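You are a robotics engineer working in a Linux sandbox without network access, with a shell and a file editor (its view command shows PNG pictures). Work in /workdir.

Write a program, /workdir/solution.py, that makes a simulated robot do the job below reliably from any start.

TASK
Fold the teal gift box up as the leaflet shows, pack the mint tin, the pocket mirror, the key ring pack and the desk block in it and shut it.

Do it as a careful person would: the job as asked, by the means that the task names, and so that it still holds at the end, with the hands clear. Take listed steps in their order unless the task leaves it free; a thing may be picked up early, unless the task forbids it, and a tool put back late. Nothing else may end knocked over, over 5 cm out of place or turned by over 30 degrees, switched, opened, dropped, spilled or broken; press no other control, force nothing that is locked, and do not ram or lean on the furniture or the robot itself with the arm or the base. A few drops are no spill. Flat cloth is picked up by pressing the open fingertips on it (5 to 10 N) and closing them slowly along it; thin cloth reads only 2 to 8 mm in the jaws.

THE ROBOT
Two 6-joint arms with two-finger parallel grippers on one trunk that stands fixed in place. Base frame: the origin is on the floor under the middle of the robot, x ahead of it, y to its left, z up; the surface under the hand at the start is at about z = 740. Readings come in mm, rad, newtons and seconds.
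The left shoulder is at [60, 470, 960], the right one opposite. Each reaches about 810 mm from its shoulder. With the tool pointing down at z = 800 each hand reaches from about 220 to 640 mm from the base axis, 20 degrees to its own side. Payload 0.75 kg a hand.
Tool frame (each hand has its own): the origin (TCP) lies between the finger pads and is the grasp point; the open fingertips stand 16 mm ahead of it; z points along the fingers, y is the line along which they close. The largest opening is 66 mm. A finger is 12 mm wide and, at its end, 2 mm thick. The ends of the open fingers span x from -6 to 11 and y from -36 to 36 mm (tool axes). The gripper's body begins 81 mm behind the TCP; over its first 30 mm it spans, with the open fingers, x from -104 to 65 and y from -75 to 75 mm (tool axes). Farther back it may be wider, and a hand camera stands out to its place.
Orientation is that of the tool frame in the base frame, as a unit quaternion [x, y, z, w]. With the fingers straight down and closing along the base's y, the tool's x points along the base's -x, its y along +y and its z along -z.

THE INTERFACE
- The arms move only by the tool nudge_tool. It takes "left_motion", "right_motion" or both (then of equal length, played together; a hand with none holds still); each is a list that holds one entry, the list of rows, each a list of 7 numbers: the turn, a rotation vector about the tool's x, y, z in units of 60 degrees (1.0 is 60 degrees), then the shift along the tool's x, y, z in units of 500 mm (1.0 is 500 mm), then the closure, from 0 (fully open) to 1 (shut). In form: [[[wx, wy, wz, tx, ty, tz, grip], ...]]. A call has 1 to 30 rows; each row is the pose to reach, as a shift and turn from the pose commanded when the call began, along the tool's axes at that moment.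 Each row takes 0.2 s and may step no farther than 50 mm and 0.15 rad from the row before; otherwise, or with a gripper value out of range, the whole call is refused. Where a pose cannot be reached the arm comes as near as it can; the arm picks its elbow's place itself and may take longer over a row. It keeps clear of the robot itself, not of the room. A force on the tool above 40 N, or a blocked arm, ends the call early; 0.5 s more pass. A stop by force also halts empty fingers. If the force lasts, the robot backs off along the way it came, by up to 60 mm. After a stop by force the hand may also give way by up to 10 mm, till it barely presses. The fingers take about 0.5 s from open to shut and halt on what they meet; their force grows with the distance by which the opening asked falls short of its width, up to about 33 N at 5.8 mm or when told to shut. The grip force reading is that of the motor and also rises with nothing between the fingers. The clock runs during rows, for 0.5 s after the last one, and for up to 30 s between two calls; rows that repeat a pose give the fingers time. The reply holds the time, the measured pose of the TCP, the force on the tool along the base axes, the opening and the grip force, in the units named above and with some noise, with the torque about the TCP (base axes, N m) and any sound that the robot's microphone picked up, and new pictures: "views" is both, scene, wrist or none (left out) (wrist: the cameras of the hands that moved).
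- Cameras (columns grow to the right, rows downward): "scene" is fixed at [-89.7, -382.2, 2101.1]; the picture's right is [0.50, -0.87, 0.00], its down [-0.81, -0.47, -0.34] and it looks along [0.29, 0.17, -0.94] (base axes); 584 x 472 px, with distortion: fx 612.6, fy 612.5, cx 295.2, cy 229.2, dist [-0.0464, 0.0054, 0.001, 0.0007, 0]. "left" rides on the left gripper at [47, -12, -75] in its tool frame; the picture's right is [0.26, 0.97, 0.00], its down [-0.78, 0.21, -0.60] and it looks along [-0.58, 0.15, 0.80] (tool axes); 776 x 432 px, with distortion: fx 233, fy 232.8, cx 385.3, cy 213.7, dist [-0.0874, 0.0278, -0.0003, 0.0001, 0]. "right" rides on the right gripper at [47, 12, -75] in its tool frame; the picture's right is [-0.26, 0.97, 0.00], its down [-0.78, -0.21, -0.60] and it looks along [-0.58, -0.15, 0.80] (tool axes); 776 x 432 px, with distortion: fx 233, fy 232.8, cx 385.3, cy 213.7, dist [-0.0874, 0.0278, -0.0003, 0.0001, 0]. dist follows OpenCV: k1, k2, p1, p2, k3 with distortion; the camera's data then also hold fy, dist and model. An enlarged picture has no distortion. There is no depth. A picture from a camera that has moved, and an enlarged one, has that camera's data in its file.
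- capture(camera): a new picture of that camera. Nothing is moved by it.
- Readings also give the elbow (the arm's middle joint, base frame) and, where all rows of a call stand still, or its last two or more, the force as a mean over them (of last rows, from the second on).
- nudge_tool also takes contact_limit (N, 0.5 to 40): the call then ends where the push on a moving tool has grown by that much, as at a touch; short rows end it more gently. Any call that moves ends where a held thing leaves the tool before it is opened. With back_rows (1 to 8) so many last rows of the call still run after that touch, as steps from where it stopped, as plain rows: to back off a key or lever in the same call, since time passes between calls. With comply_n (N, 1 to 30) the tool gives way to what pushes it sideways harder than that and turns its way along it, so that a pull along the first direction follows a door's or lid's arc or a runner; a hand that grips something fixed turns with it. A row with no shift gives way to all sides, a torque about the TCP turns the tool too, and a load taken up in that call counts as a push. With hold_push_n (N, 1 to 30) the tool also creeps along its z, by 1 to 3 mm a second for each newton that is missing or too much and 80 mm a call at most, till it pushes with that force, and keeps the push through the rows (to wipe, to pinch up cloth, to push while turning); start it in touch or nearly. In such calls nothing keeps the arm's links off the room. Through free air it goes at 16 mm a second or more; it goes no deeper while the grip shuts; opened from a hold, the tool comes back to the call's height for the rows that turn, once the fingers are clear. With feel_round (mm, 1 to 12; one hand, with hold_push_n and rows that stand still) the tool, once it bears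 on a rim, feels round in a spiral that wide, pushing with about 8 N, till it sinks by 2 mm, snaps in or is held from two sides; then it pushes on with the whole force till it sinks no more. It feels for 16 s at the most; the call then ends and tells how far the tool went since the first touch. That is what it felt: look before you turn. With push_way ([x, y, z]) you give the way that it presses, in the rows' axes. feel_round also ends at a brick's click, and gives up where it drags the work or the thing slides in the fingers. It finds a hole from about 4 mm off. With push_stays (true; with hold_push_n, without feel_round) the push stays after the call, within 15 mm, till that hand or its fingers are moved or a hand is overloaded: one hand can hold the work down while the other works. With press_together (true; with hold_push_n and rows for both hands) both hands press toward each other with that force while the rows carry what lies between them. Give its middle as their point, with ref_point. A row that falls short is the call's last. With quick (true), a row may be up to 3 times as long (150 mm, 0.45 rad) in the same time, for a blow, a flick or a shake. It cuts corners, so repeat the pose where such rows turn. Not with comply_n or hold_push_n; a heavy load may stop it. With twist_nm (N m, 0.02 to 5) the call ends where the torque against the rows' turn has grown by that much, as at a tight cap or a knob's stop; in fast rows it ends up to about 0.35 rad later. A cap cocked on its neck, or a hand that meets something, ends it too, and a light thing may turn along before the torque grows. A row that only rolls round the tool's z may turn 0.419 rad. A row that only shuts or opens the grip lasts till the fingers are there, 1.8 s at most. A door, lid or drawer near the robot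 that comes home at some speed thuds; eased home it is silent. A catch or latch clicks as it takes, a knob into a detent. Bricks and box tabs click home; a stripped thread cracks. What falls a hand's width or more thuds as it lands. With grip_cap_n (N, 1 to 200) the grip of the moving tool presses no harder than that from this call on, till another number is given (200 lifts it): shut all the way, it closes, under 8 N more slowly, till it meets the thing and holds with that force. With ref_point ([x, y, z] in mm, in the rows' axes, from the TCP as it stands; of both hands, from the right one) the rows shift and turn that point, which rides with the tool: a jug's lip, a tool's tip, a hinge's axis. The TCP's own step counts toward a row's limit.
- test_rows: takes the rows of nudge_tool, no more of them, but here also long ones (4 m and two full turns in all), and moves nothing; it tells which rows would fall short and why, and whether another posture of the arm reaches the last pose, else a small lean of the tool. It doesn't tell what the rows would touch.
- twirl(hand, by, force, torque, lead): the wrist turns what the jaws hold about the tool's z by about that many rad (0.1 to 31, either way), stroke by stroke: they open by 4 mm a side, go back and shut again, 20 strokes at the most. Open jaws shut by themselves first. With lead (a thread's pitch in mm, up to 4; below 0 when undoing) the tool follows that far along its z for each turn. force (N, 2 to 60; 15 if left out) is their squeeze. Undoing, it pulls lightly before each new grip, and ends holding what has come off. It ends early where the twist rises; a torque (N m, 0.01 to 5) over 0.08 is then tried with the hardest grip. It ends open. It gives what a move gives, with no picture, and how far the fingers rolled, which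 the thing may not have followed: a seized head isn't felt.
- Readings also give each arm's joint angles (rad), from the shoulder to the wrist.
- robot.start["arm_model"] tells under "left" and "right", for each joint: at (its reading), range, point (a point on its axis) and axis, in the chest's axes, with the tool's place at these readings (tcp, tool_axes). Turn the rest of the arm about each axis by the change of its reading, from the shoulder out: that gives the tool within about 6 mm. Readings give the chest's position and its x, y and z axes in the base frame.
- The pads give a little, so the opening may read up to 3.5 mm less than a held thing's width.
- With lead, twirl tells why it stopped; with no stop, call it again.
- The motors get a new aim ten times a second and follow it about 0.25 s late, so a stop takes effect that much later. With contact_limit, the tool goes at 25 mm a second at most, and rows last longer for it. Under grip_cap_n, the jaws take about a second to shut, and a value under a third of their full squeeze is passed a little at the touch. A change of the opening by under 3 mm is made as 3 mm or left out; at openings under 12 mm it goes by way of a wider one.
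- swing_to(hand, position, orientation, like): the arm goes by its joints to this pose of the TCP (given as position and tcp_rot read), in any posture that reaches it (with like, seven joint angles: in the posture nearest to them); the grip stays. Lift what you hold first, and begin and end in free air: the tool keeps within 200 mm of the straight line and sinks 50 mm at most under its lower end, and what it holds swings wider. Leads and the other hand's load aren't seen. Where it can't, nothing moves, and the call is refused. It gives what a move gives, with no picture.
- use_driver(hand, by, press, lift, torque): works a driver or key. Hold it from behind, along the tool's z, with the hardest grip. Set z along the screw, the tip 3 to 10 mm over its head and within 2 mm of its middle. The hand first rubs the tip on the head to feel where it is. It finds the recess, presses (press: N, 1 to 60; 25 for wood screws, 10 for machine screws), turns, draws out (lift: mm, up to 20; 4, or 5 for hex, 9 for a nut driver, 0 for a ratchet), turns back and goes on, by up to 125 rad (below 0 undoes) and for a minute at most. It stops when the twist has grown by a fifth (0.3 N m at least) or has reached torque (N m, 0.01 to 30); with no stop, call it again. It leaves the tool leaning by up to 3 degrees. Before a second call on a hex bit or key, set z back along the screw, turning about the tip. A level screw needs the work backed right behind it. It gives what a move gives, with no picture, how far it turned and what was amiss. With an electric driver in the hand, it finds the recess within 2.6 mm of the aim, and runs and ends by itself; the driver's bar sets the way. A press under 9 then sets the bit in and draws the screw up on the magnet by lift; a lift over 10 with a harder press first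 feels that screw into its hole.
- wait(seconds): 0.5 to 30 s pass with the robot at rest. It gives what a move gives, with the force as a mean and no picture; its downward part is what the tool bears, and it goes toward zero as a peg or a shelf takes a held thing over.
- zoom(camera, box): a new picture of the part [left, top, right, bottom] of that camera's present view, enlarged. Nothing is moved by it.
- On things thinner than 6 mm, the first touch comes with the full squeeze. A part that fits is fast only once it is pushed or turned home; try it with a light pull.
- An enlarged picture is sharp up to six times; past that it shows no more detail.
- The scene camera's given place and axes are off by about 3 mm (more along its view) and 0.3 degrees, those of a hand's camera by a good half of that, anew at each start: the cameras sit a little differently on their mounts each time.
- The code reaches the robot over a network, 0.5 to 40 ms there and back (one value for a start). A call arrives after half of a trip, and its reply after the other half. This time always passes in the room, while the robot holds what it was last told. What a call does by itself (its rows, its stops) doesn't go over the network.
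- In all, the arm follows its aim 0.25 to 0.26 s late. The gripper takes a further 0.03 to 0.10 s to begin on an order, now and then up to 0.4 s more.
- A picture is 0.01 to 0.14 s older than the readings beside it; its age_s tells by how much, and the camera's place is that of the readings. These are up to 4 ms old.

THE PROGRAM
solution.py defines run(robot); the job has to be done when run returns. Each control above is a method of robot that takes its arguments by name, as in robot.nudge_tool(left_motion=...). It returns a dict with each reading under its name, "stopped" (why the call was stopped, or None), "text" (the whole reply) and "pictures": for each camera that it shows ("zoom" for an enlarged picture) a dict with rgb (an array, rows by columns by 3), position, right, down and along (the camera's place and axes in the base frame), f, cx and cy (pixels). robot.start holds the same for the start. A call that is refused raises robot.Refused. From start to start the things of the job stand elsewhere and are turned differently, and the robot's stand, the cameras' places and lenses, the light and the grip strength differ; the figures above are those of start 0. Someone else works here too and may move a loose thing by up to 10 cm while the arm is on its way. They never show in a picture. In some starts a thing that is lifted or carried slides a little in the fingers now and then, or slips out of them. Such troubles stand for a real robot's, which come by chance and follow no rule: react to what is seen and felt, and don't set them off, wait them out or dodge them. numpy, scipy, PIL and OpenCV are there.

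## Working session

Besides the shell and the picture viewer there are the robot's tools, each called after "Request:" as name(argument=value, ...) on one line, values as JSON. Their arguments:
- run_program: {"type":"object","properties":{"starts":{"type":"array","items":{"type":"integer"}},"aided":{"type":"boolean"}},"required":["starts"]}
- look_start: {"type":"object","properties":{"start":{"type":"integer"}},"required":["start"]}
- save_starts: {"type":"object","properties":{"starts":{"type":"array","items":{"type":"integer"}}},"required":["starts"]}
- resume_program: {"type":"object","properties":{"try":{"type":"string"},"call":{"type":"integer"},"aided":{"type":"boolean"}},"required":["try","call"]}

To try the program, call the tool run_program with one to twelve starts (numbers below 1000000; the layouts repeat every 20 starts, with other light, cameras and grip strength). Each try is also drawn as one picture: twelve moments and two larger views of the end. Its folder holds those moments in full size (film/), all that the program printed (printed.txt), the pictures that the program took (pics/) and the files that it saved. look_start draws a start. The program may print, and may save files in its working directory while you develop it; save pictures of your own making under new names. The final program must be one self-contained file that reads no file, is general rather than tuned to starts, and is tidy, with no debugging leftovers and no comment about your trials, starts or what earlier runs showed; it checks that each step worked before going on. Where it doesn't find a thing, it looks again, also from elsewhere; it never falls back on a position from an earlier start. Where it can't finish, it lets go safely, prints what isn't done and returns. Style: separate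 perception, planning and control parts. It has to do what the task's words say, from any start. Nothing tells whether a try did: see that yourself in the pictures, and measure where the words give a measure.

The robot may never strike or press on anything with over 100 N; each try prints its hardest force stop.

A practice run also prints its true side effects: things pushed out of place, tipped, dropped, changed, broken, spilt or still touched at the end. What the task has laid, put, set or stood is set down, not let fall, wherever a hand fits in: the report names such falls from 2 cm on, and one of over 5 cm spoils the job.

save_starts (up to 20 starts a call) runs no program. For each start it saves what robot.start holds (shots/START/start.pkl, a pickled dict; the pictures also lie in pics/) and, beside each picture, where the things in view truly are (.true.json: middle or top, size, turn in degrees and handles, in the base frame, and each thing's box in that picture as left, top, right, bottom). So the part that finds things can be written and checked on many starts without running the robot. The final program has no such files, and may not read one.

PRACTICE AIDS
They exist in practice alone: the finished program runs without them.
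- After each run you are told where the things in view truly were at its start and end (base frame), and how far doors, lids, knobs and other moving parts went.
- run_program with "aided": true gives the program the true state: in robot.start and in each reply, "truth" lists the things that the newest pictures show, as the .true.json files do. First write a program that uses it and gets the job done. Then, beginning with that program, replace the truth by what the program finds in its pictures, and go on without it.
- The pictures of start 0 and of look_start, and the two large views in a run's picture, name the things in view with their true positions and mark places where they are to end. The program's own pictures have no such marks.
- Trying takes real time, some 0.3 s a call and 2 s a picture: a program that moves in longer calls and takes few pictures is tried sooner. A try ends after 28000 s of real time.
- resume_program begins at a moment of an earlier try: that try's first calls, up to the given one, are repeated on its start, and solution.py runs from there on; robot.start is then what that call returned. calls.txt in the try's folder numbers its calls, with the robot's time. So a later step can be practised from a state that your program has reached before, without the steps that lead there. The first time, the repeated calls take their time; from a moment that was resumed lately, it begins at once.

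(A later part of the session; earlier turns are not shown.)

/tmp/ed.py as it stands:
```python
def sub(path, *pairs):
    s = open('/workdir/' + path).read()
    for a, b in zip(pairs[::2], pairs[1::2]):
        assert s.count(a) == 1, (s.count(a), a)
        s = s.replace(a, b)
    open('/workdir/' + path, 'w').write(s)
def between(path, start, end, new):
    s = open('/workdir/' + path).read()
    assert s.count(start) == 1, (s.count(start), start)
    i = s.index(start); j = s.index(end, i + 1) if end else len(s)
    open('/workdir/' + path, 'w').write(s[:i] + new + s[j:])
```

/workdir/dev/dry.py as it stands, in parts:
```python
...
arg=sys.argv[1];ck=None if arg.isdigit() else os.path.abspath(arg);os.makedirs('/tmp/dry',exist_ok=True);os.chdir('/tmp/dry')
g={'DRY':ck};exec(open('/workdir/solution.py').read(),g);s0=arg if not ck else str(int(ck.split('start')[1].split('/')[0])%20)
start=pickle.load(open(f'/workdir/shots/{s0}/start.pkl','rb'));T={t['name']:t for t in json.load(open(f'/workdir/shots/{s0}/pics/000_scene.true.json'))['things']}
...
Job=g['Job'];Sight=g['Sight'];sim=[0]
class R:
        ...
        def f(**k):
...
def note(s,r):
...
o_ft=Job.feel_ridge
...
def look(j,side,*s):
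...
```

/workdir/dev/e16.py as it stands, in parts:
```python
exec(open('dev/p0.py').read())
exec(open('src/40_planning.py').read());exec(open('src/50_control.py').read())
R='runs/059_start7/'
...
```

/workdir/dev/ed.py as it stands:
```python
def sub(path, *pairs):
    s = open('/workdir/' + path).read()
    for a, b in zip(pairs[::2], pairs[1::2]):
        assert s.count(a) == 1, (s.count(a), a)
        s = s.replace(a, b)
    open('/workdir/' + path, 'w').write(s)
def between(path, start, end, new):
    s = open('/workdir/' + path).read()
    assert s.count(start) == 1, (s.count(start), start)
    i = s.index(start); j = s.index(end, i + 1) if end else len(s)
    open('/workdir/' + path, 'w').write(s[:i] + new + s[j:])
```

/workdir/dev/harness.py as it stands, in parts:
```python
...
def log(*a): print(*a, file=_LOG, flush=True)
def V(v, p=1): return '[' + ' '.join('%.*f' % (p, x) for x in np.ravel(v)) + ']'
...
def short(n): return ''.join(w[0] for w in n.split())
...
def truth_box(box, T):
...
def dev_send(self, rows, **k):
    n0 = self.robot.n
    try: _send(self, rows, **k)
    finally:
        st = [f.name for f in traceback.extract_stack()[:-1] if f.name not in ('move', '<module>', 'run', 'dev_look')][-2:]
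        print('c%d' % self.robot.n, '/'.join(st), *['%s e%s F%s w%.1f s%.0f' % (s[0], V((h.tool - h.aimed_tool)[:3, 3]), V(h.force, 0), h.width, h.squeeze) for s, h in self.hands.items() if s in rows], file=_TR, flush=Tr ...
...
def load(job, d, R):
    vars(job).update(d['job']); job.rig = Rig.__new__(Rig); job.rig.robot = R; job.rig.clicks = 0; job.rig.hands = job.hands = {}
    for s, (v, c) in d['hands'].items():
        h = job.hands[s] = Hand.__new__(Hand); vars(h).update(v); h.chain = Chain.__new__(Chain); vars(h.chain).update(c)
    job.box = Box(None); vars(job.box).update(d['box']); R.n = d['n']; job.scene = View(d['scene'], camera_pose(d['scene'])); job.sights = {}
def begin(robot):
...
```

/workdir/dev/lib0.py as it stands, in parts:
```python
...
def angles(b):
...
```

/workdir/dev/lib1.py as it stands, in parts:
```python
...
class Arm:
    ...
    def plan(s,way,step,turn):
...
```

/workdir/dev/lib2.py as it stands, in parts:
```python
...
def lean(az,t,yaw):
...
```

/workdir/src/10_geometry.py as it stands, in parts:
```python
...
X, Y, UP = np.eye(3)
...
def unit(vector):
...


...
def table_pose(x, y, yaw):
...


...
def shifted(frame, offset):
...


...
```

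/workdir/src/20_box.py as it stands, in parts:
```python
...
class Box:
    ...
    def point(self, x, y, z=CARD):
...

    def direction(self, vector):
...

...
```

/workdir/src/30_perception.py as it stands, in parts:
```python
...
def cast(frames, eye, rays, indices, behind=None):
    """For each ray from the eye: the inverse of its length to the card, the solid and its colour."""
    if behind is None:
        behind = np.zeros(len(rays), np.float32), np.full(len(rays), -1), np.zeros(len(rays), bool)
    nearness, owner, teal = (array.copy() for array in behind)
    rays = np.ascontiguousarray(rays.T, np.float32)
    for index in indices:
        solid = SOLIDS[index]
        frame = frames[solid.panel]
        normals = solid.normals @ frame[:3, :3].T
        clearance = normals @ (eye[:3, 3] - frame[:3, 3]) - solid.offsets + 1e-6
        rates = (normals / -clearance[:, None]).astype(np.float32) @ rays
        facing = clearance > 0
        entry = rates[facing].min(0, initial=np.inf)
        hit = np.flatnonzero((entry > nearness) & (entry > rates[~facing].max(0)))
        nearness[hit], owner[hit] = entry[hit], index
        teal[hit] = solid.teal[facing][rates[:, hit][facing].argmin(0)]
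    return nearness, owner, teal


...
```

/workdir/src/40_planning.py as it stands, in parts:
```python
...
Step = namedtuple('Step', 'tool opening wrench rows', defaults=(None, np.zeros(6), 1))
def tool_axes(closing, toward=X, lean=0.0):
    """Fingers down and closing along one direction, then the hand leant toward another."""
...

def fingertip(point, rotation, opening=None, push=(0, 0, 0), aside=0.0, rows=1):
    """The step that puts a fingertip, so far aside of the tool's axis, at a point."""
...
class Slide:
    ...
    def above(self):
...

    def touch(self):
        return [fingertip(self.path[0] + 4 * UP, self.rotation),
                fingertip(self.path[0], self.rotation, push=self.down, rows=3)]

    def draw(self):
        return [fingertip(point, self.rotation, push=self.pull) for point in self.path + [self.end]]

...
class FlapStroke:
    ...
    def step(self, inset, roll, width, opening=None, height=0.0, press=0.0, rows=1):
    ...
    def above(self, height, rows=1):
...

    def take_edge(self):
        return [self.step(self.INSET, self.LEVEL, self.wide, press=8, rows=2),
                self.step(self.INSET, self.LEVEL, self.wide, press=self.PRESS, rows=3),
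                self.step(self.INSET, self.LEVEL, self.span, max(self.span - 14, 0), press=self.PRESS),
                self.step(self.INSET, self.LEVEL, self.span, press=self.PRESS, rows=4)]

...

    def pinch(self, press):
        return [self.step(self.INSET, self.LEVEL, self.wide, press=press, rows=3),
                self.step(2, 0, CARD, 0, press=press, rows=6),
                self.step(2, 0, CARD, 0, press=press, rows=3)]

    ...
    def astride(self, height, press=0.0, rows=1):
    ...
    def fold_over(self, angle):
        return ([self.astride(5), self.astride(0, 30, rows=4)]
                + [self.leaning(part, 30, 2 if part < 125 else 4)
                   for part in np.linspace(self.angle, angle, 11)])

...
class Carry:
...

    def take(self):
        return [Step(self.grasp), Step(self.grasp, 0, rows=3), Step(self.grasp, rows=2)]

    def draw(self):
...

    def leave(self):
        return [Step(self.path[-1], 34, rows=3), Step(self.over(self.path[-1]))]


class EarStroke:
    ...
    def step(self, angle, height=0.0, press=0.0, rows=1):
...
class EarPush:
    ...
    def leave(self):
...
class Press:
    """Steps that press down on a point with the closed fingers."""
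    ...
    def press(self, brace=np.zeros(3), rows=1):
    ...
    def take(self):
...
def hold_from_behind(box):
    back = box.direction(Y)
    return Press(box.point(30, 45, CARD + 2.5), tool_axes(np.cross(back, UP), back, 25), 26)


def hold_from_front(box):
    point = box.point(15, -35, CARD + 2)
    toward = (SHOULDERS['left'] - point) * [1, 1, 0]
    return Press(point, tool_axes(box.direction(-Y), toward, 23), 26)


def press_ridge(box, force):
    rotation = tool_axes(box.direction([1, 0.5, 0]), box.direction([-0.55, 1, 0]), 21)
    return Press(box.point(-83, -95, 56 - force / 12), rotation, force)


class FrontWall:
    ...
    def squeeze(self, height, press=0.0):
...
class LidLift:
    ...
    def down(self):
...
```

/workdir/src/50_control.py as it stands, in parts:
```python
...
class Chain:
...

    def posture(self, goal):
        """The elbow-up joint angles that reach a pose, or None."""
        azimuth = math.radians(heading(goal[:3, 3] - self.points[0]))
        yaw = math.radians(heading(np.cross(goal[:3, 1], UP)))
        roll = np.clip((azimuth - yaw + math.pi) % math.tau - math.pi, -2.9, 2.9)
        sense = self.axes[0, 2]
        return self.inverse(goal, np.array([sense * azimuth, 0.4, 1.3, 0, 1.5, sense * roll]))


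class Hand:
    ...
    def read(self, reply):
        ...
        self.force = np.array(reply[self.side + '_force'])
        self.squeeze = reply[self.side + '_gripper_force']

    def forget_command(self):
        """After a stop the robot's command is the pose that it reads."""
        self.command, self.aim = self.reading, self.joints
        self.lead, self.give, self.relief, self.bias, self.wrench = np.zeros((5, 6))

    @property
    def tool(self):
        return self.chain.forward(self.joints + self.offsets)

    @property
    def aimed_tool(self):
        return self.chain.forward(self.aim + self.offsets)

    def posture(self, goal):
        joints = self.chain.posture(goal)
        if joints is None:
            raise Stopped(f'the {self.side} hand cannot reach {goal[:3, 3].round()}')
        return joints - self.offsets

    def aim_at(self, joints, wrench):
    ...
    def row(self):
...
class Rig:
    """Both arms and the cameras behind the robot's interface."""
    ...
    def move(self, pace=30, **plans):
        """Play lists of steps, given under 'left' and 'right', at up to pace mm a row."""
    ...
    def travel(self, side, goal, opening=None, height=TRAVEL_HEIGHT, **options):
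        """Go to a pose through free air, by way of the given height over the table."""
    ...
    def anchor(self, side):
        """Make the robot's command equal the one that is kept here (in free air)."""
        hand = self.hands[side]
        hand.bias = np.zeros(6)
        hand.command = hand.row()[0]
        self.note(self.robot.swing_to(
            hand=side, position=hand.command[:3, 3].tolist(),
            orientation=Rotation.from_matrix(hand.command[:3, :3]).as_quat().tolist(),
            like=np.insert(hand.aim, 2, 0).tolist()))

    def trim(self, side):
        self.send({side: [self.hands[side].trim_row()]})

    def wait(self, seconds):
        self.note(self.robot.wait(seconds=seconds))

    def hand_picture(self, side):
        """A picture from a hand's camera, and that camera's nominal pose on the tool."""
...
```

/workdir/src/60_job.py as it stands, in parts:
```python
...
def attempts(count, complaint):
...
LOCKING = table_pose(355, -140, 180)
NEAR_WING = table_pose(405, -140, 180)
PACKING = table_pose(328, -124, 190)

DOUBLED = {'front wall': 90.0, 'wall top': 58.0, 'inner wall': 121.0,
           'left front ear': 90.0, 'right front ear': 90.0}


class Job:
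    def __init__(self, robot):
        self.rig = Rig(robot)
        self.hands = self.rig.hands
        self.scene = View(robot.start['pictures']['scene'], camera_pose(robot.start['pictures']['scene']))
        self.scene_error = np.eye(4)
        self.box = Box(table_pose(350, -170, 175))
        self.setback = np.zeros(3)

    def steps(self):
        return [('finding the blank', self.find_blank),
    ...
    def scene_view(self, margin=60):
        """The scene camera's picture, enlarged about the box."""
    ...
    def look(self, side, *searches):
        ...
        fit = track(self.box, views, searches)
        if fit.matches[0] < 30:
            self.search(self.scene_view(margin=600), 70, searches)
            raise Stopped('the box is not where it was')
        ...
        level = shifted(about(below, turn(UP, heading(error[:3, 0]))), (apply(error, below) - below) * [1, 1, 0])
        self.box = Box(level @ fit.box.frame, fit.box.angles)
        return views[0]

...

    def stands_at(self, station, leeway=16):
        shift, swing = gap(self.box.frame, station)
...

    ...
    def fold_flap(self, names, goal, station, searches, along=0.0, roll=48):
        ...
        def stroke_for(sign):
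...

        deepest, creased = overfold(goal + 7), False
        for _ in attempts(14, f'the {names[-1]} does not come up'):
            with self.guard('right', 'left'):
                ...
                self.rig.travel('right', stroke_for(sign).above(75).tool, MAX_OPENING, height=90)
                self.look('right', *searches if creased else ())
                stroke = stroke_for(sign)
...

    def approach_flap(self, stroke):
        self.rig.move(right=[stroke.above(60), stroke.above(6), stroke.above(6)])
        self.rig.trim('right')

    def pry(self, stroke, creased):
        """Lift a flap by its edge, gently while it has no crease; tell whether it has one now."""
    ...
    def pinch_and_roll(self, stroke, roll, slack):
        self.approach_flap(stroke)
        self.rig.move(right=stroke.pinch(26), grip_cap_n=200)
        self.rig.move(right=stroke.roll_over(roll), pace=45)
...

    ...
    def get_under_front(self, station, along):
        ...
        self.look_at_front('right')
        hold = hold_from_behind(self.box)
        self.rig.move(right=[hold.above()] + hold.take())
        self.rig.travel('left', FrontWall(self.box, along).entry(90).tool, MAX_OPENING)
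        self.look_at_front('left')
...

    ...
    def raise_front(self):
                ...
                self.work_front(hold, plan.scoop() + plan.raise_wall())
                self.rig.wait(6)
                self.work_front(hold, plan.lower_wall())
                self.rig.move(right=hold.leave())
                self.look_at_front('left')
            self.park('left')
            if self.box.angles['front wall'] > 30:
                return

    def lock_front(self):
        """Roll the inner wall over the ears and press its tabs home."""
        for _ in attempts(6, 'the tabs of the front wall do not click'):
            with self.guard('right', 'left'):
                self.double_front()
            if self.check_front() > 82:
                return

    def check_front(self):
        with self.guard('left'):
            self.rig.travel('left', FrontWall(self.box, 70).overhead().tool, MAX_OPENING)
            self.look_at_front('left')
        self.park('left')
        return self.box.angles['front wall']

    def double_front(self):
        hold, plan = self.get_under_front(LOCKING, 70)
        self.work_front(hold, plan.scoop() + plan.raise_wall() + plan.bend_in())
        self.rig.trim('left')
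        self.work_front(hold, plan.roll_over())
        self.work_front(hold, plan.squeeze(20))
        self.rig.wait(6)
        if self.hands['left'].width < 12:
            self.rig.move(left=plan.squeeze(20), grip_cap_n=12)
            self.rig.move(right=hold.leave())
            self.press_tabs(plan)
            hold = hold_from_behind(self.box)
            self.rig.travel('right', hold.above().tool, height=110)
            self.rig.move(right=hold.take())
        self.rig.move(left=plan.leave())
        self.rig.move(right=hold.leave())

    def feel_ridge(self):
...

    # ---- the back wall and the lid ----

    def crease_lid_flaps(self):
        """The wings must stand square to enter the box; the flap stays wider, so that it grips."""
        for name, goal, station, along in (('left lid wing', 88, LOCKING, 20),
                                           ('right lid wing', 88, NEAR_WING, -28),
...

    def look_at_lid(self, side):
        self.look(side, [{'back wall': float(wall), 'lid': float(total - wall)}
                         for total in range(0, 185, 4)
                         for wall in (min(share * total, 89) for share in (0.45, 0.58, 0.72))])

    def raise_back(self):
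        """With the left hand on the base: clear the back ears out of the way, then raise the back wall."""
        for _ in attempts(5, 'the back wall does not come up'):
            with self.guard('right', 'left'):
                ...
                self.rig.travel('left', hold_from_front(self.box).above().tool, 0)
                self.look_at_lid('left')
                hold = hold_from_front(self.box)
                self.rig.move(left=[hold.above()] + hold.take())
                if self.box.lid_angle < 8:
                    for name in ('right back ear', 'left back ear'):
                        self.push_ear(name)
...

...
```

```bash
cd /workdir && cat > /tmp/e1.py <<'EOF'
exec(open('/workdir/dev/ed.py').read())
sub('src/30_perception.py',
"""        facing = clearance > 0
        entry = rates[facing].min(0, initial=np.inf)
""","""        facing = clearance > 0
        if not facing.any():
            continue
        entry = rates[facing].min(0)
""")
sub('src/50_control.py',
"""        self.note(self.robot.swing_to(
            hand=side, position=hand.command[:3, 3].tolist(),
            orientation=Rotation.from_matrix(hand.command[:3, :3]).as_quat().tolist(),
            like=np.insert(hand.aim, 2, 0).tolist()))
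""","""        try:
            self.note(self.robot.swing_to(
                hand=side, position=hand.command[:3, 3].tolist(),
                orientation=Rotation.from_matrix(hand.command[:3, :3]).as_quat().tolist(),
                like=np.insert(hand.aim, 2, 0).tolist()))
        except self.robot.Refused:
            hand.command = kept
""",
"""        hand.bias = np.zeros(6)
        hand.command = hand.row()[0]
""","""        hand.bias, kept = np.zeros(6), hand.command
        hand.command = hand.row()[0]
""",
"""    def posture(self, goal):
        joints = self.chain.posture(goal)""","""    @property
    def miss(self):
        \"\"\"How far the tool stands from where it is aimed.\"\"\"
        return (self.tool - self.aimed_tool)[:3, 3]

    def posture(self, goal):
        joints = self.chain.posture(goal)""",
"""    def wait(self, seconds):""","""    def touch(self, side, steps):
        \"\"\"Play steps that end in a light press; return how much higher than planned the work lies.\"\"\"
        self.move(**{side: steps})
        return (self.hands[side].miss[2] - 0.3) * UP

    def wait(self, seconds):""")
sub('src/40_planning.py',
"""    def take_edge(self):
        return [self.step(self.INSET, self.LEVEL, self.wide, press=8, rows=2),
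                self.step(self.INSET, self.LEVEL, self.wide, press=self.PRESS, rows=3),
""","""    def touch(self):
        return [self.step(self.INSET, self.LEVEL, self.wide, press=press, rows=2) for press in (8, 15)]

    def take_edge(self):
        return [self.step(self.INSET, self.LEVEL, self.wide, press=self.PRESS, rows=3),
""",
"""    def pinch(self, press):
        return [self.step(self.INSET, self.LEVEL, self.wide, press=press, rows=3),
""","""    def pinch(self, press):
        return [self.step(self.INSET, self.LEVEL, self.wide, press=press),
""",
"""        return ([self.astride(5), self.astride(0, 30, rows=4)]
""","""        return ([self.astride(0, 30, rows=2)]
""",
"""    def take(self):
        return [self.above(4), self.press(rows=5)]
""","""    def touch(self):
        return [self.above(4), fingertip(self.point, self.rotation, push=-13 * UP, rows=4)]
""",
"tool_axes(np.cross(back, UP), back, 25), 26)","tool_axes(np.cross(back, UP), back, 25), 24)",
"tool_axes(box.direction(-Y), toward, 23), 26)","tool_axes(box.direction(-Y), toward, 23), 24)",
"""def press_ridge(box, force):
    rotation = tool_axes(box.direction([1, 0.5, 0]), box.direction([-0.55, 1, 0]), 21)
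    return Press(box.point(-83, -95, 56 - force / 12), rotation, force)
""","""def press_ridge(box, aside, force, rows=3, height=0.0):
    \"\"\"The closed fingers press on top of the doubled front wall, a little against their lean.\"\"\"
    toward = box.direction(unit([-0.55, 1, 0]))
    return fingertip(box.point(-83, aside - 98.5, 55 - force / 12 + height),
                     tool_axes(box.direction([1, 0.5, 0]), toward, 21), 0,
                     -force * (UP + 0.1 * toward), rows=rows)
""",
"""    def leave(self):
        \"\"\"Open so wide that the walls are free even if they spring apart.\"\"\"
        return [self.step((1.5, 16), 0, 9.4, opening=0, rows=4),
""","""    def leave(self, height):
        \"\"\"Open so wide that the walls are free even if they spring apart.\"\"\"
        return [self.step((1.5, height), 0, 9.4, opening=0, rows=4),
""")
P='src/60_job.py'
sub(P,
"NEAR_WING = table_pose(405, -140, 180)\n","FAR_WING = table_pose(385, -140, 168)\nNEAR_WING = table_pose(405, -140, 180)\n",
"""DOUBLED = {'front wall': 90.0, 'wall top': 58.0, 'inner wall': 121.0,
           'left front ear': 90.0, 'right front ear': 90.0}
""","""LOCKED = {'front wall': 90.0, 'wall top': 88.0, 'inner wall': 92.0, 'left side': 88.0,
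          'right side': 88.0, 'left front ear': 90.0, 'right front ear': 90.0}
DOUBLED = {**LOCKED, 'wall top': 60.0, 'inner wall': 120.0}
""",
"""        self.setback = np.zeros(3)
""","""        self.setback = np.zeros(3)
        self.settled = {}
""",
"        if fit.matches[0] < 30:\n","        if fit.matches[0] < 15 or sum(fit.matches) < 130:\n",
"fit.box.frame, fit.box.angles)\n        return views[0]","fit.box.frame, {**fit.box.angles, **self.settled})\n        return views[0]",
"""    def stands_at(self""","""    def hold_down(self, side, hold):
        hold.point += self.rig.touch(side, [hold.above()] + hold.touch())
        self.rig.move(**{side: [hold.press(rows=2)]})
        return hold

    def stands_at(self""",
"""        for _ in attempts(14, f'the {names[-1]} does not come up'):""","""        for attempt in attempts(14, f'the {names[-1]} does not come up'):""",
"*searches if creased else ())","*searches if attempt else ())",
"""        self.rig.move(right=[stroke.above(60), stroke.above(6), stroke.above(6)])
        self.rig.trim('right')
""","""        self.rig.move(right=[stroke.above(60), stroke.above(6), stroke.above(6)])
        self.rig.trim('right')
        stroke.origin += self.rig.touch('right', stroke.touch())
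""",
"stroke.pinch(26)","stroke.pinch(22)",
"""        self.rig.trim('right')
        self.rig.move(right=stroke.fold_over(angle)""","""        self.rig.trim('right')
        stroke.origin += self.rig.touch('right', [stroke.astride(5), stroke.astride(0, 15, rows=4)])
        self.rig.move(right=stroke.fold_over(angle)""",
"""        hold = hold_from_behind(self.box)
        self.rig.move(right=[hold.above()] + hold.take())
""","""        hold = self.hold_down('right', hold_from_behind(self.box))
""",
"""            if self.check_front() > 82:
                return
""","""            if self.check_front() > 82:
                self.settled = LOCKED
                self.box.angles.update(LOCKED)
                return
""",
"('left lid wing', 88, LOCKING, 20)","('left lid wing', 88, FAR_WING, 36)",
"""        for _ in attempts(5, 'the back wall does not come up'):""","""        for attempt in attempts(5, 'the back wall does not come up'):""",
"""                self.look_at_lid('left')
                hold = hold_from_front(self.box)
                self.rig.move(left=[hold.above()] + hold.take())
                if self.box.lid_angle < 8:
""","""                self.look('left', *[LID_SETTINGS] if attempt else ())
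                hold = self.hold_down('left', hold_from_front(self.box))
                if self.box.lid_angle < 13:
""",
"""        if self.box.lid_angle < 8:
            raise""","""        if self.box.lid_angle < 13:
            raise""",
"""    def look_at_lid(self, side):
        self.look(side, [{'back wall': float(wall), 'lid': float(total - wall)}
                         for total in range(0, 185, 4)
                         for wall in (min(share * total, 89) for share in (0.45, 0.58, 0.72))])

""","",
"""DOUBLED = {**LOCKED, 'wall top': 60.0, 'inner wall': 120.0}
""","""DOUBLED = {**LOCKED, 'wall top': 60.0, 'inner wall': 120.0}
LID_SETTINGS = [{'back wall': float(wall), 'lid': float(total - wall)} for total in range(0, 185, 4)
                for wall in (min(share * total, 89) for share in (0.45, 0.58, 0.72))]
""")
s=open('/workdir/'+P).read()
import re
s=re.sub(r"self\.look_at_lid\(('\w+')\)",r"self.look(\1, LID_SETTINGS)",s)
open('/workdir/'+P,'w').write(s)
between(P,"        self.rig.wait(6)\n        if self.hands['left'].width < 12:","    # ---- the back wall and the lid",
'''        self.rig.wait(6)
        height = 18
        if self.hands['left'].width < 12:
            self.rig.move(left=plan.squeeze(20), grip_cap_n=12)
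            self.rig.move(right=hold.leave())
            height = self.press_tabs(plan)
            hold = hold_from_behind(self.box)
            self.rig.travel('right', hold.above().tool, height=110)
            self.hold_down('right', hold)
        self.rig.move(left=plan.leave(height))
        self.rig.move(right=hold.leave())

    def press_tabs(self, plan):
        """The left hand pinches both walls at one end; the right one presses the other end down.

        Returns the height at which the left fingertips end.
        """
        def ridge(force, **details):
            return press_ridge(self.box, aside, force, **details)

        right, aside, height = self.hands['right'], 0.0, 18
        self.box.angles.update(DOUBLED)
        self.rig.travel('right', ridge(0, height=44).tool, 0, height=110)
        self.look('right')
        for _ in range(4):
            self.rig.move(right=[ridge(0, height=8)] * 2)
            self.rig.trim('right')
            for forces in ((14, 14), (24, 32, 38, 38)):
                self.rig.move(right=[ridge(force) for force in forces])
                if right.miss[2] < -8:
                    break
            else:
                height = self.slide_down(plan)
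                break
            aside -= 3 * np.sign(right.miss @ self.box.direction(Y))
            self.rig.move(right=[Step(shifted(right.tool, (10 - right.miss[2]) * UP), rows=5)])
        self.rig.move(right=[ridge(0, height=6, rows=5), ridge(0, height=44)])
        return height

    def slide_down(self, plan):
        clicks = self.rig.clicks
        for height, force, pause in ((15, 20, 0), (9, 28, 4), (7, 32, 8)):
            self.rig.move(left=plan.squeeze(height, force))
            if pause and self.rig.clicks == clicks:
                self.rig.wait(pause)
            if self.rig.clicks > clicks:
                break
        return height + self.hands['left'].miss[2]

''')
EOF
python3 /tmp/e1.py && cat > dev/x1.py <<'EOF'

def peek(job, tag, names=('front wall', 'wall top', 'inner wall', 'left side', 'right side', 'left front ear', 'right front ear'), side=None):
    if 'DRY' in globals(): return
    R = job.rig.robot; R.truth = {}
    job.scene_view()
    if side: job.rig.hand_picture(side)
    T = R.truth; tb = truth_box(job.box, T)
    log('   c%d %s' % (R.n, tag), *['%s=%.0f' % (short(n), tb.angles[n]) for n in names if n in T or n == 'back wall'], V(T['']['centre'] + [T['']['yaw'] % 360], 0) if '' in T else '', *['%s e%s F%.0f' % (s[0], V(h.miss, 0), h.force[2]) for s, h in job.hands.items()])
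def after(name, f):
    o = getattr(Job, name)
    def w(j, *a, **k):
        x = o(j, *a, **k); f(j, x, *a); return x
    w.__name__ = name; setattr(Job, name, w)
LIDN = ('back wall', 'lid', 'lid flap', 'left lid wing', 'right lid wing', 'left back ear', 'right back ear')
_move = Rig.move
def dev_move(self, *a, **k):
    _move(self, *a, **k)
    by = traceback.extract_stack()[-2].name
    if by in ('sweep_shut', 'raise_lid', 'lift_lid'): peek(_J, by[:5], LIDN)
Rig.move = dev_move
def stages(job):
    global _J
    _J = job
    return [f for _, f in job.steps()]
EOF
sed -i "s/if f.name not in ('move', '<module>', 'run', 'dev_look')/if f.name not in ('move', '<module>', 'run', 'dev_look', 'dev_move', 'w')/; s/    vars(job).update(d\['job'\]); job.rig/    job.settled = LOCKED if d['box']['angles']['front wall'] > 82 else {}; vars(job).update(d['job']); job.rig/; s/job.box = Box(None); vars(job.box).update(d\['box'\]);/job.box = Box(None); vars(job.box).update(d['box']); job.box.angles.update(job.settled);/" dev/harness.py && dev/b.sh dev/x1.py && cat dev/dry.py && (time python3 dev/dry.py 0) 2>&1 | tail -25
```

```text
# kinematic dry run of solution.py with a toy world.  usage: dry.py START | runs/NNN/ck_x.pkl
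import sys,pickle,os,json,traceback,numpy as np
arg=sys.argv[1];ck=None if arg.isdigit() else os.path.abspath(arg);os.makedirs('/tmp/dry',exist_ok=True);os.chdir('/tmp/dry')
g={'DRY':ck};exec(open('/workdir/solution.py').read(),g);s0=arg if not ck else str(int(ck.split('start')[1].split('/')[0])%20)
start=pickle.load(open(f'/workdir/shots/{s0}/start.pkl','rb'));T={t['name']:t for t in json.load(open(f'/workdir/shots/{s0}/pics/000_scene.true.json'))['things']}
if ck: start['time_s']=1
Job=g['Job'];Sight=g['Sight'];sim=[0]
class R:
    Refused=KeyError
    def __getattr__(s,n):
        def f(**k):
            for key in ('left_motion','right_motion'):
                if key in k: rows=np.array(k[key][0]);assert len(rows)<=30 and np.isfinite(rows).all()
            sim[0]+=k.get('seconds',0)+(len(rows)*.2+.5 if n=='nudge_tool' else 0)
            return {'stopped':None,'text':'','pictures':{},'time_s':sim[0]}
        return f
r=R();r.start=start;held=[None];lo={}
def note(s,r):
    for h in s.hands.values(): h.joints=h.aim;h.reading=h.chain.forward(h.aim);h.width=h.opening if h.opening>0 or not held[0] else held[0]
    return r
g['Rig'].note=note
def after(name,f):
    o=getattr(Job,name)
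    def w(j,*a,**k):
        x=o(j,*a,**k);f(j,*a);return x
    w.__name__=name;setattr(Job,name,w)
cur=[None];o_ff=Job.fold_flap
def ff(j,names,*a,**k): cur[0]=names;return o_ff(j,names,*a,**k)
Job.fold_flap=ff
def setf(a): return lambda j,*_:j.box.angles.update({cur[0][-1]:a})
o_ft=Job.feel_ridge
def ft(j): x=o_ft(j);j.rig.clicks+=1;return x
Job.feel_ridge=ft
after('pry',setf(30));after('pinch_and_roll',setf(78));after('fold_over',setf(90))
def up(**k): return lambda j,*_:j.box.angles.update({n.replace('_',' '):v for n,v in k.items()})
after('press_tabs',up(front_wall=90,wall_top=84,inner_wall=95));after('raise_lid',up(back_wall=32,lid=12));after('sweep_shut',up(back_wall=90,lid=90))
def look(j,side,*s):
    st=[f.name for f in traceback.extract_stack()];A=j.box.angles
    if 'raise_front' in st and 'get_under_front' not in st and 'fold_flap' not in st and 'carry' not in st: A['front wall']=50
    if st[-3]=='lift_lid' and s: A['back wall']=6;A['lid']=7
    if st[-2]=='push_ear': n=list(s[0][0])[0];A[n]+=12
    if st[-3]=='fold_side' and A[cur[0][0]]>85:
        for n in s[1][0]: A[n]=-22
Job.look=look
def find_blank(j):
    j.box.frame=g['table_pose'](*T['teal gift box']['centre'][:2],T['teal gift box']['yaw'])
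    for side,other in (('right','left'),('left','right')):
        j.park(other)
        for p in g['calibration_poses'](side,j.box):
            with j.guard(side): j.rig.travel(side,p,66,height=0)
Job.find_blank=find_blank
Job.hand_view=lambda j,s:None;Job.scene_view=lambda j,**k:None
g['find_items']=lambda *a:{n:Sight(1,*T[n]['centre'][:2],T[n]['yaw']) if n in T else Sight(1,400,150,0) for n in g['ITEMS']}
def near(v,n,s,*a,**k): held[0]=g['ITEMS'][n].width;return s
g['find_item_near']=near
done=set()
after('transfer',lambda j,n,s:done.add(n))
def packed(j,n,v): held[0]=None;return n in done
Job.is_packed=packed
if 'dry_hook' in g: g['dry_hook'](globals())
try: g['run'](r)
finally: print(arg,'sim %.0f'%sim[0],[l[:170] for l in open('out.txt') if 'CKPT' not in l and 'end wall' not in l][:4])
Traceback (most recent call last):
  File "/workdir/dev/dry.py", line 31, in <module>
    o_ft=Job.feel_ridge
         ^^^^^^^^^^^^^^
AttributeError: type object 'Job' has no attribute 'feel_ridge'

real	0m0.797s
user	0m0.827s
sys	0m0.088s
```

```bash
cd /workdir && python3 - <<'EOF'
exec(open('/workdir/dev/ed.py').read())
sub('dev/dry.py',"""o_ft=Job.feel_ridge
def ft(j): x=o_ft(j);j.rig.clicks+=1;return x
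Job.feel_ridge=ft
""","",
"if 'dry_hook' in g:","Job.stages=None\nif 'dry_hook' in g:",
"A['back wall']=6;A['lid']=7","A['back wall']=9;A['lid']=12",
"if st[-3]=='lift_lid' and s","if st[-2]=='lift_lid' and s")
EOF
for s in 0 7 17; do python3 dev/dry.py $s 2>&1 | tail -5; done
```

```text
0 sim 868 ['\n', 'DONE\n']
7 sim 874 ['\n', 'DONE\n']
17 sim 870 ['\n', 'DONE\n']
```

Request:
resume_program(try="060_start15", call=532, aided=true)

```text
start 15: the program ran to its end; ended at 1276 s after 138 calls; force stops 2, the hardest at 44 N; side effects: gift tray was pushed out of place; gift box front is still touched; gift box lid is still touched; gift box flap is still touched; picture: runs/061_start15/film.png
truly, at the start (base frame, mm): teal gift box middle [377.0, -240.0, 741.0], turned -164.0 degrees; mint tin middle [297.0, 126.0, 752.0], turned -86.0 degrees; teal gift box inside top [378.0, -241.0, 743.0], turned -164.0 degrees; pocket mirror middle [402.0, 48.0, 752.0], turned -69.0 degrees; key ring pack middle [399.0, 130.0, 752.0], turned -92.0 degrees; desk block middle [298.0, 46.0, 752.0], turned -93.0 degrees; order tray middle [349.0, 87.0, 744.0], turned -89.0 degrees; teal gift box inner wall middle [327.0, -64.0, 741.0], turned to 0.0 degrees (shut 90.0, open 0.0); teal gift box front wall middle [342.0, -118.0, 741.0], turned to -0.0 degrees (shut 90.0, open 0.0); teal gift box wall top middle [334.0, -90.0, 741.0], turned to -0.0 degrees (shut 90.0, open 0.0); teal gift box right front ear middle [225.0, -151.0, 741.0], turned to -0.0 degrees (shut 90.0, open 0.0); teal gift box left front ear middle [459.0, -83.0, 741.0], turned to -0.0 degrees (shut 90.0, open 0.0); teal gift box right side middle [261.0, -273.0, 741.0],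 turned to 0.0 degrees (shut 90.0, open 0.0); teal gift box left side middle [494.0, -206.0, 741.0], turned to 0.0 degrees (shut 90.0, open 0.0); white printed t-shirt middle [436.0, 366.0, 764.0], its own corners (two of the hem, then the upper outer ends) [[429.0, 395.0, 741.0], [417.0, 373.0, 741.0], [459.0, 316.0, 741.0], [356.0, 382.0, 747.0]], the middle of its top edge [497.0, 366.0, 750.0], 23% lying open; teal gift box back wall middle [413.0, -361.0, 741.0], turned to -0.0 degrees (shut 90.0, open 0.0)
truly, at the end (base frame, mm): teal gift box middle [310.0, -60.0, 741.0], turned -150.0 degrees; mint tin middle [277.0, 196.0, 752.0], turned -84.0 degrees; teal gift box inside top [311.0, -62.0, 743.0], turned -150.0 degrees; pocket mirror middle [385.0, 123.0, 752.0], turned -67.0 degrees; key ring pack middle [378.0, 204.0, 752.0], turned -90.0 degrees; desk block middle [282.0, 116.0, 752.0], turned -91.0 degrees; teal gift box left lid wing middle [428.0, -85.0, 854.0], turned to 94.0 degrees (shut 90.0, open 0.0); teal gift box left back ear middle [415.0, -104.0, 767.0], turned to 105.6 degrees (shut 90.0, open 0.0); teal gift box lid middle [359.0, -147.0, 859.0], turned to 77.7 degrees (shut 90.0, open 0.0); teal gift box lid flap middle [329.0, -94.0, 939.0], turned to 84.7 degrees (shut 90.0, open 0.0); teal gift box right lid wing middle [271.0, -175.0, 854.0], turned to 93.6 degrees (shut 90.0, open 0.0); teal gift box back wall middle [370.0, -166.0, 757.0], turned to 37.8 degrees (shut 90.0, open 0.0); teal gift box right side middle [226.0, -108.0, 767.0], turned to 89.1 degrees (shut 90.0, open 0.0); teal gift box right back ear middle [294.0, -173.0, 767.0], turned to 106.4 degrees (shut 90.0, open 0.0); teal gift box wall top middle [261.0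, 25.0, 792.0], turned to 88.2 degrees (shut 90.0, open 0.0); teal gift box inner wall middle [263.0, 22.0, 767.0], turned to 91.0 degrees (shut 90.0, open 0.0)
truly, parts that move: teal gift box inner wall turns from 90 (shut) to 0 (open) degrees: 0 at the start, 0 to 123.4 on the way, 91 at the end; teal gift box front wall turns from 90 (shut) to 0 (open) degrees: -0 at the start, -0.1 to 90.6 on the way, 89.4 at the end; teal gift box wall top turns from 90 (shut) to 0 (open) degrees: -0 at the start, -0.2 to 90.3 on the way, 88.2 at the end; teal gift box right front ear turns from 90 (shut) to 0 (open) degrees: -0 at the start, -32.3 to 147.9 on the way, 89.6 at the end; teal gift box left front ear turns from 90 (shut) to 0 (open) degrees: -0 at the start, -54.5 to 135.1 on the way, 89.6 at the end; teal gift box right side turns from 90 (shut) to 0 (open) degrees: 0 at the start, 0 to 147.8 on the way, 89.1 at the end; teal gift box left side turns from 90 (shut) to 0 (open) degrees: 0 at the start, 0 to 153.3 on the way, 89.1 at the end; teal gift box back wall turns from 90 (shut) to 0 (open) degrees: -0 at the start, -0.6 to 38 on the way, 37.8 at the end
```

```bash
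cd /workdir; cut -c1-200 runs/061_start15/out.txt | sed "s/'//g"
```

```text
resumed /workdir/runs/060_start15/ck_crease_lid_flaps.pkl
t1122 c535 r [423 -136 180] e[3.1 0.6 0.2] z-0.8 [45, 360] 
t1138 c542 l [326 -122 191] e[1.6 1.1 0.2] z0.6 [115, 323] 
t1144 c547 r [328 -121 190] e[3.4 2.1 0.0] z2.2 [111, 303] rbe=78
t1158 c554 r [328 -120 190] e[3.0 2.9 0.0] z2.6 [139, 290] rbe=101
t1162 c557 r [325 -121 190] e[0.6 2.3 0.0] z1.5 [66, 326] lbe=70
t1177 c564 r [325 -120 191] e[0.5 2.5 0.1] z1.5 [77, 335] lbe=95
t1180 c567 r [326 -116 191] e[1.0 7.1 0.0] z1.8 [85, 336] 
   c569 lift_ bw=1 l=0 lf=79 rlw=94 [325 -123 741 190] l e[-5 1 0] F20 r e[-2 -3 -2] F0
   c571 lift_ bw=19 l=38 lf=77 rlw=94 [325 -123 741 191] l e[-5 1 0] F19 r e[-0 -2 -2] F-0
   c574 lift_ bw=4 l=14 lf=80 rbe=102 [325 -123 741 191] l e[-5 1 0] F20 r e[-1 0 -1] F-2
t1199 c576 r [325 -119 191] e[-0.1 3.4 -0.0] z0.6 [74, 292] bw=7(4!) l=13
   c580 raise bw=43 l=73 lf=80 rlw=94 [325 -123 741 191] l e[-5 2 0] F20 r e[-1 -2 -3] F2
   c583 raise bw=7 lf=80 lbe=96 rbe=102 [325 -123 741 191] l e[-5 2 0] F20 r e[-0 -1 -2] F-2
t1222 c586 l [332 -144 191] e[6.6 -21.5 0.6] z0.5 [19, 188] bw=37(17!) l=16(35!)
CKPT raise_back call 586 t 1222 wall 327 cpu 8
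t1228 c591 r [332 -144 191] e[21.6 -83.5 -18.2] z0.0 [3, 22] l=16(77!) lf=80(88!) lbe=94(103!)
  STOP c591 [pack, bring_to, carry] the box is not where it was
t1231 c597 r [332 -144 191] e[21.6 -83.5 -18.2] z0.0 [3, 21] l=16(78!) lf=80(87!) lbe=94(104!)
  STOP c597 [pack, bring_to, carry] the box is not where it was
t1235 c603 r [332 -144 191] e[21.6 -83.5 -18.2] z0.0 [3, 22] l=16(78!) lf=80(87!) lbe=94(105!)
  STOP c603 [pack, bring_to, carry] the box is not where it was
t1239 c609 r [332 -144 191] e[21.6 -83.5 -18.2] z-0.0 [3, 18] l=16(78!) lf=80(87!) rbe=101(106!) lbe=94(105!)
  STOP c609 [pack, bring_to, carry] the box is not where it was
t1242 c615 r [332 -144 191] e[21.6 -83.5 -18.2] z0.0 [3, 22] l=16(78!) lf=80(86!) rbe=101(106!) lbe=94(105!)
  STOP c615 [pack, bring_to, carry] the box is not where it was
t1246 c621 r [332 -144 191] e[21.6 -83.5 -18.2] z-0.0 [3, 18] l=16(78!) lf=80(86!) rbe=101(106!) lbe=94(105!)
  STOP c621 [pack, bring_to, carry] the box is not where it was
t1250 c627 r [332 -144 191] e[21.6 -83.5 -18.2] z-0.0 [3, 19] l=16(78!) lf=80(86!) rbe=101(106!) lbe=94(106!)
  STOP c627 [pack, bring_to, carry] the box is not where it was
t1253 c633 r [332 -144 191] e[21.7 -84.0 -18.1] z0.0 [3, 18] l=16(78!) lf=80(86!) rbe=101(106!) lbe=94(106!)
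  STOP c633 [pack, bring_to, carry] the box is not where it was
t1256 c639 r [332 -144 191] e[21.7 -84.0 -18.1] z-0.0 [3, 18] l=16(78!) lf=80(86!) rbe=101(106!) lbe=94(106!)
  STOP c639 [pack, bring_to, carry] the box is not where it was
t1260 c645 r [332 -144 191] e[21.7 -84.0 -18.1] z0.0 [3, 18] l=16(78!) lf=80(85!) rbe=101(106!) lbe=94(106!)
  STOP c645 [pack, bring_to, carry] the box is not where it was
t1264 c651 r [332 -144 191] e[21.7 -84.0 -18.1] z0.0 [3, 21] l=16(78!) lf=80(85!) rbe=101(106!) lbe=94(106!)
  STOP c651 [pack, bring_to, carry] the box is not where it was
t1267 c657 r [332 -144 191] e[21.7 -84.0 -18.1] z0.0 [3, 21] l=16(78!) lf=80(85!) rbe=101(106!) lbe=94(106!)
  STOP c657 [pack, bring_to, carry] the box is not where it was
t1271 c663 r [332 -144 191] e[21.7 -84.0 -18.1] z0.0 [3, 21] l=16(78!) lf=80(85!) rbe=101(106!) lbe=94(106!)
  STOP c663 [pack, bring_to, carry] the box is not where it was
t1274 c669 r [332 -144 191] e[21.7 -84.0 -18.1] z0.0 [3, 21] l=16(78!) lf=80(85!) rbe=101(106!) lbe=94(106!)
  STOP c669 [pack, bring_to, carry] the box is not where it was
FAILED not all of the items are in the box
end wall 570
```

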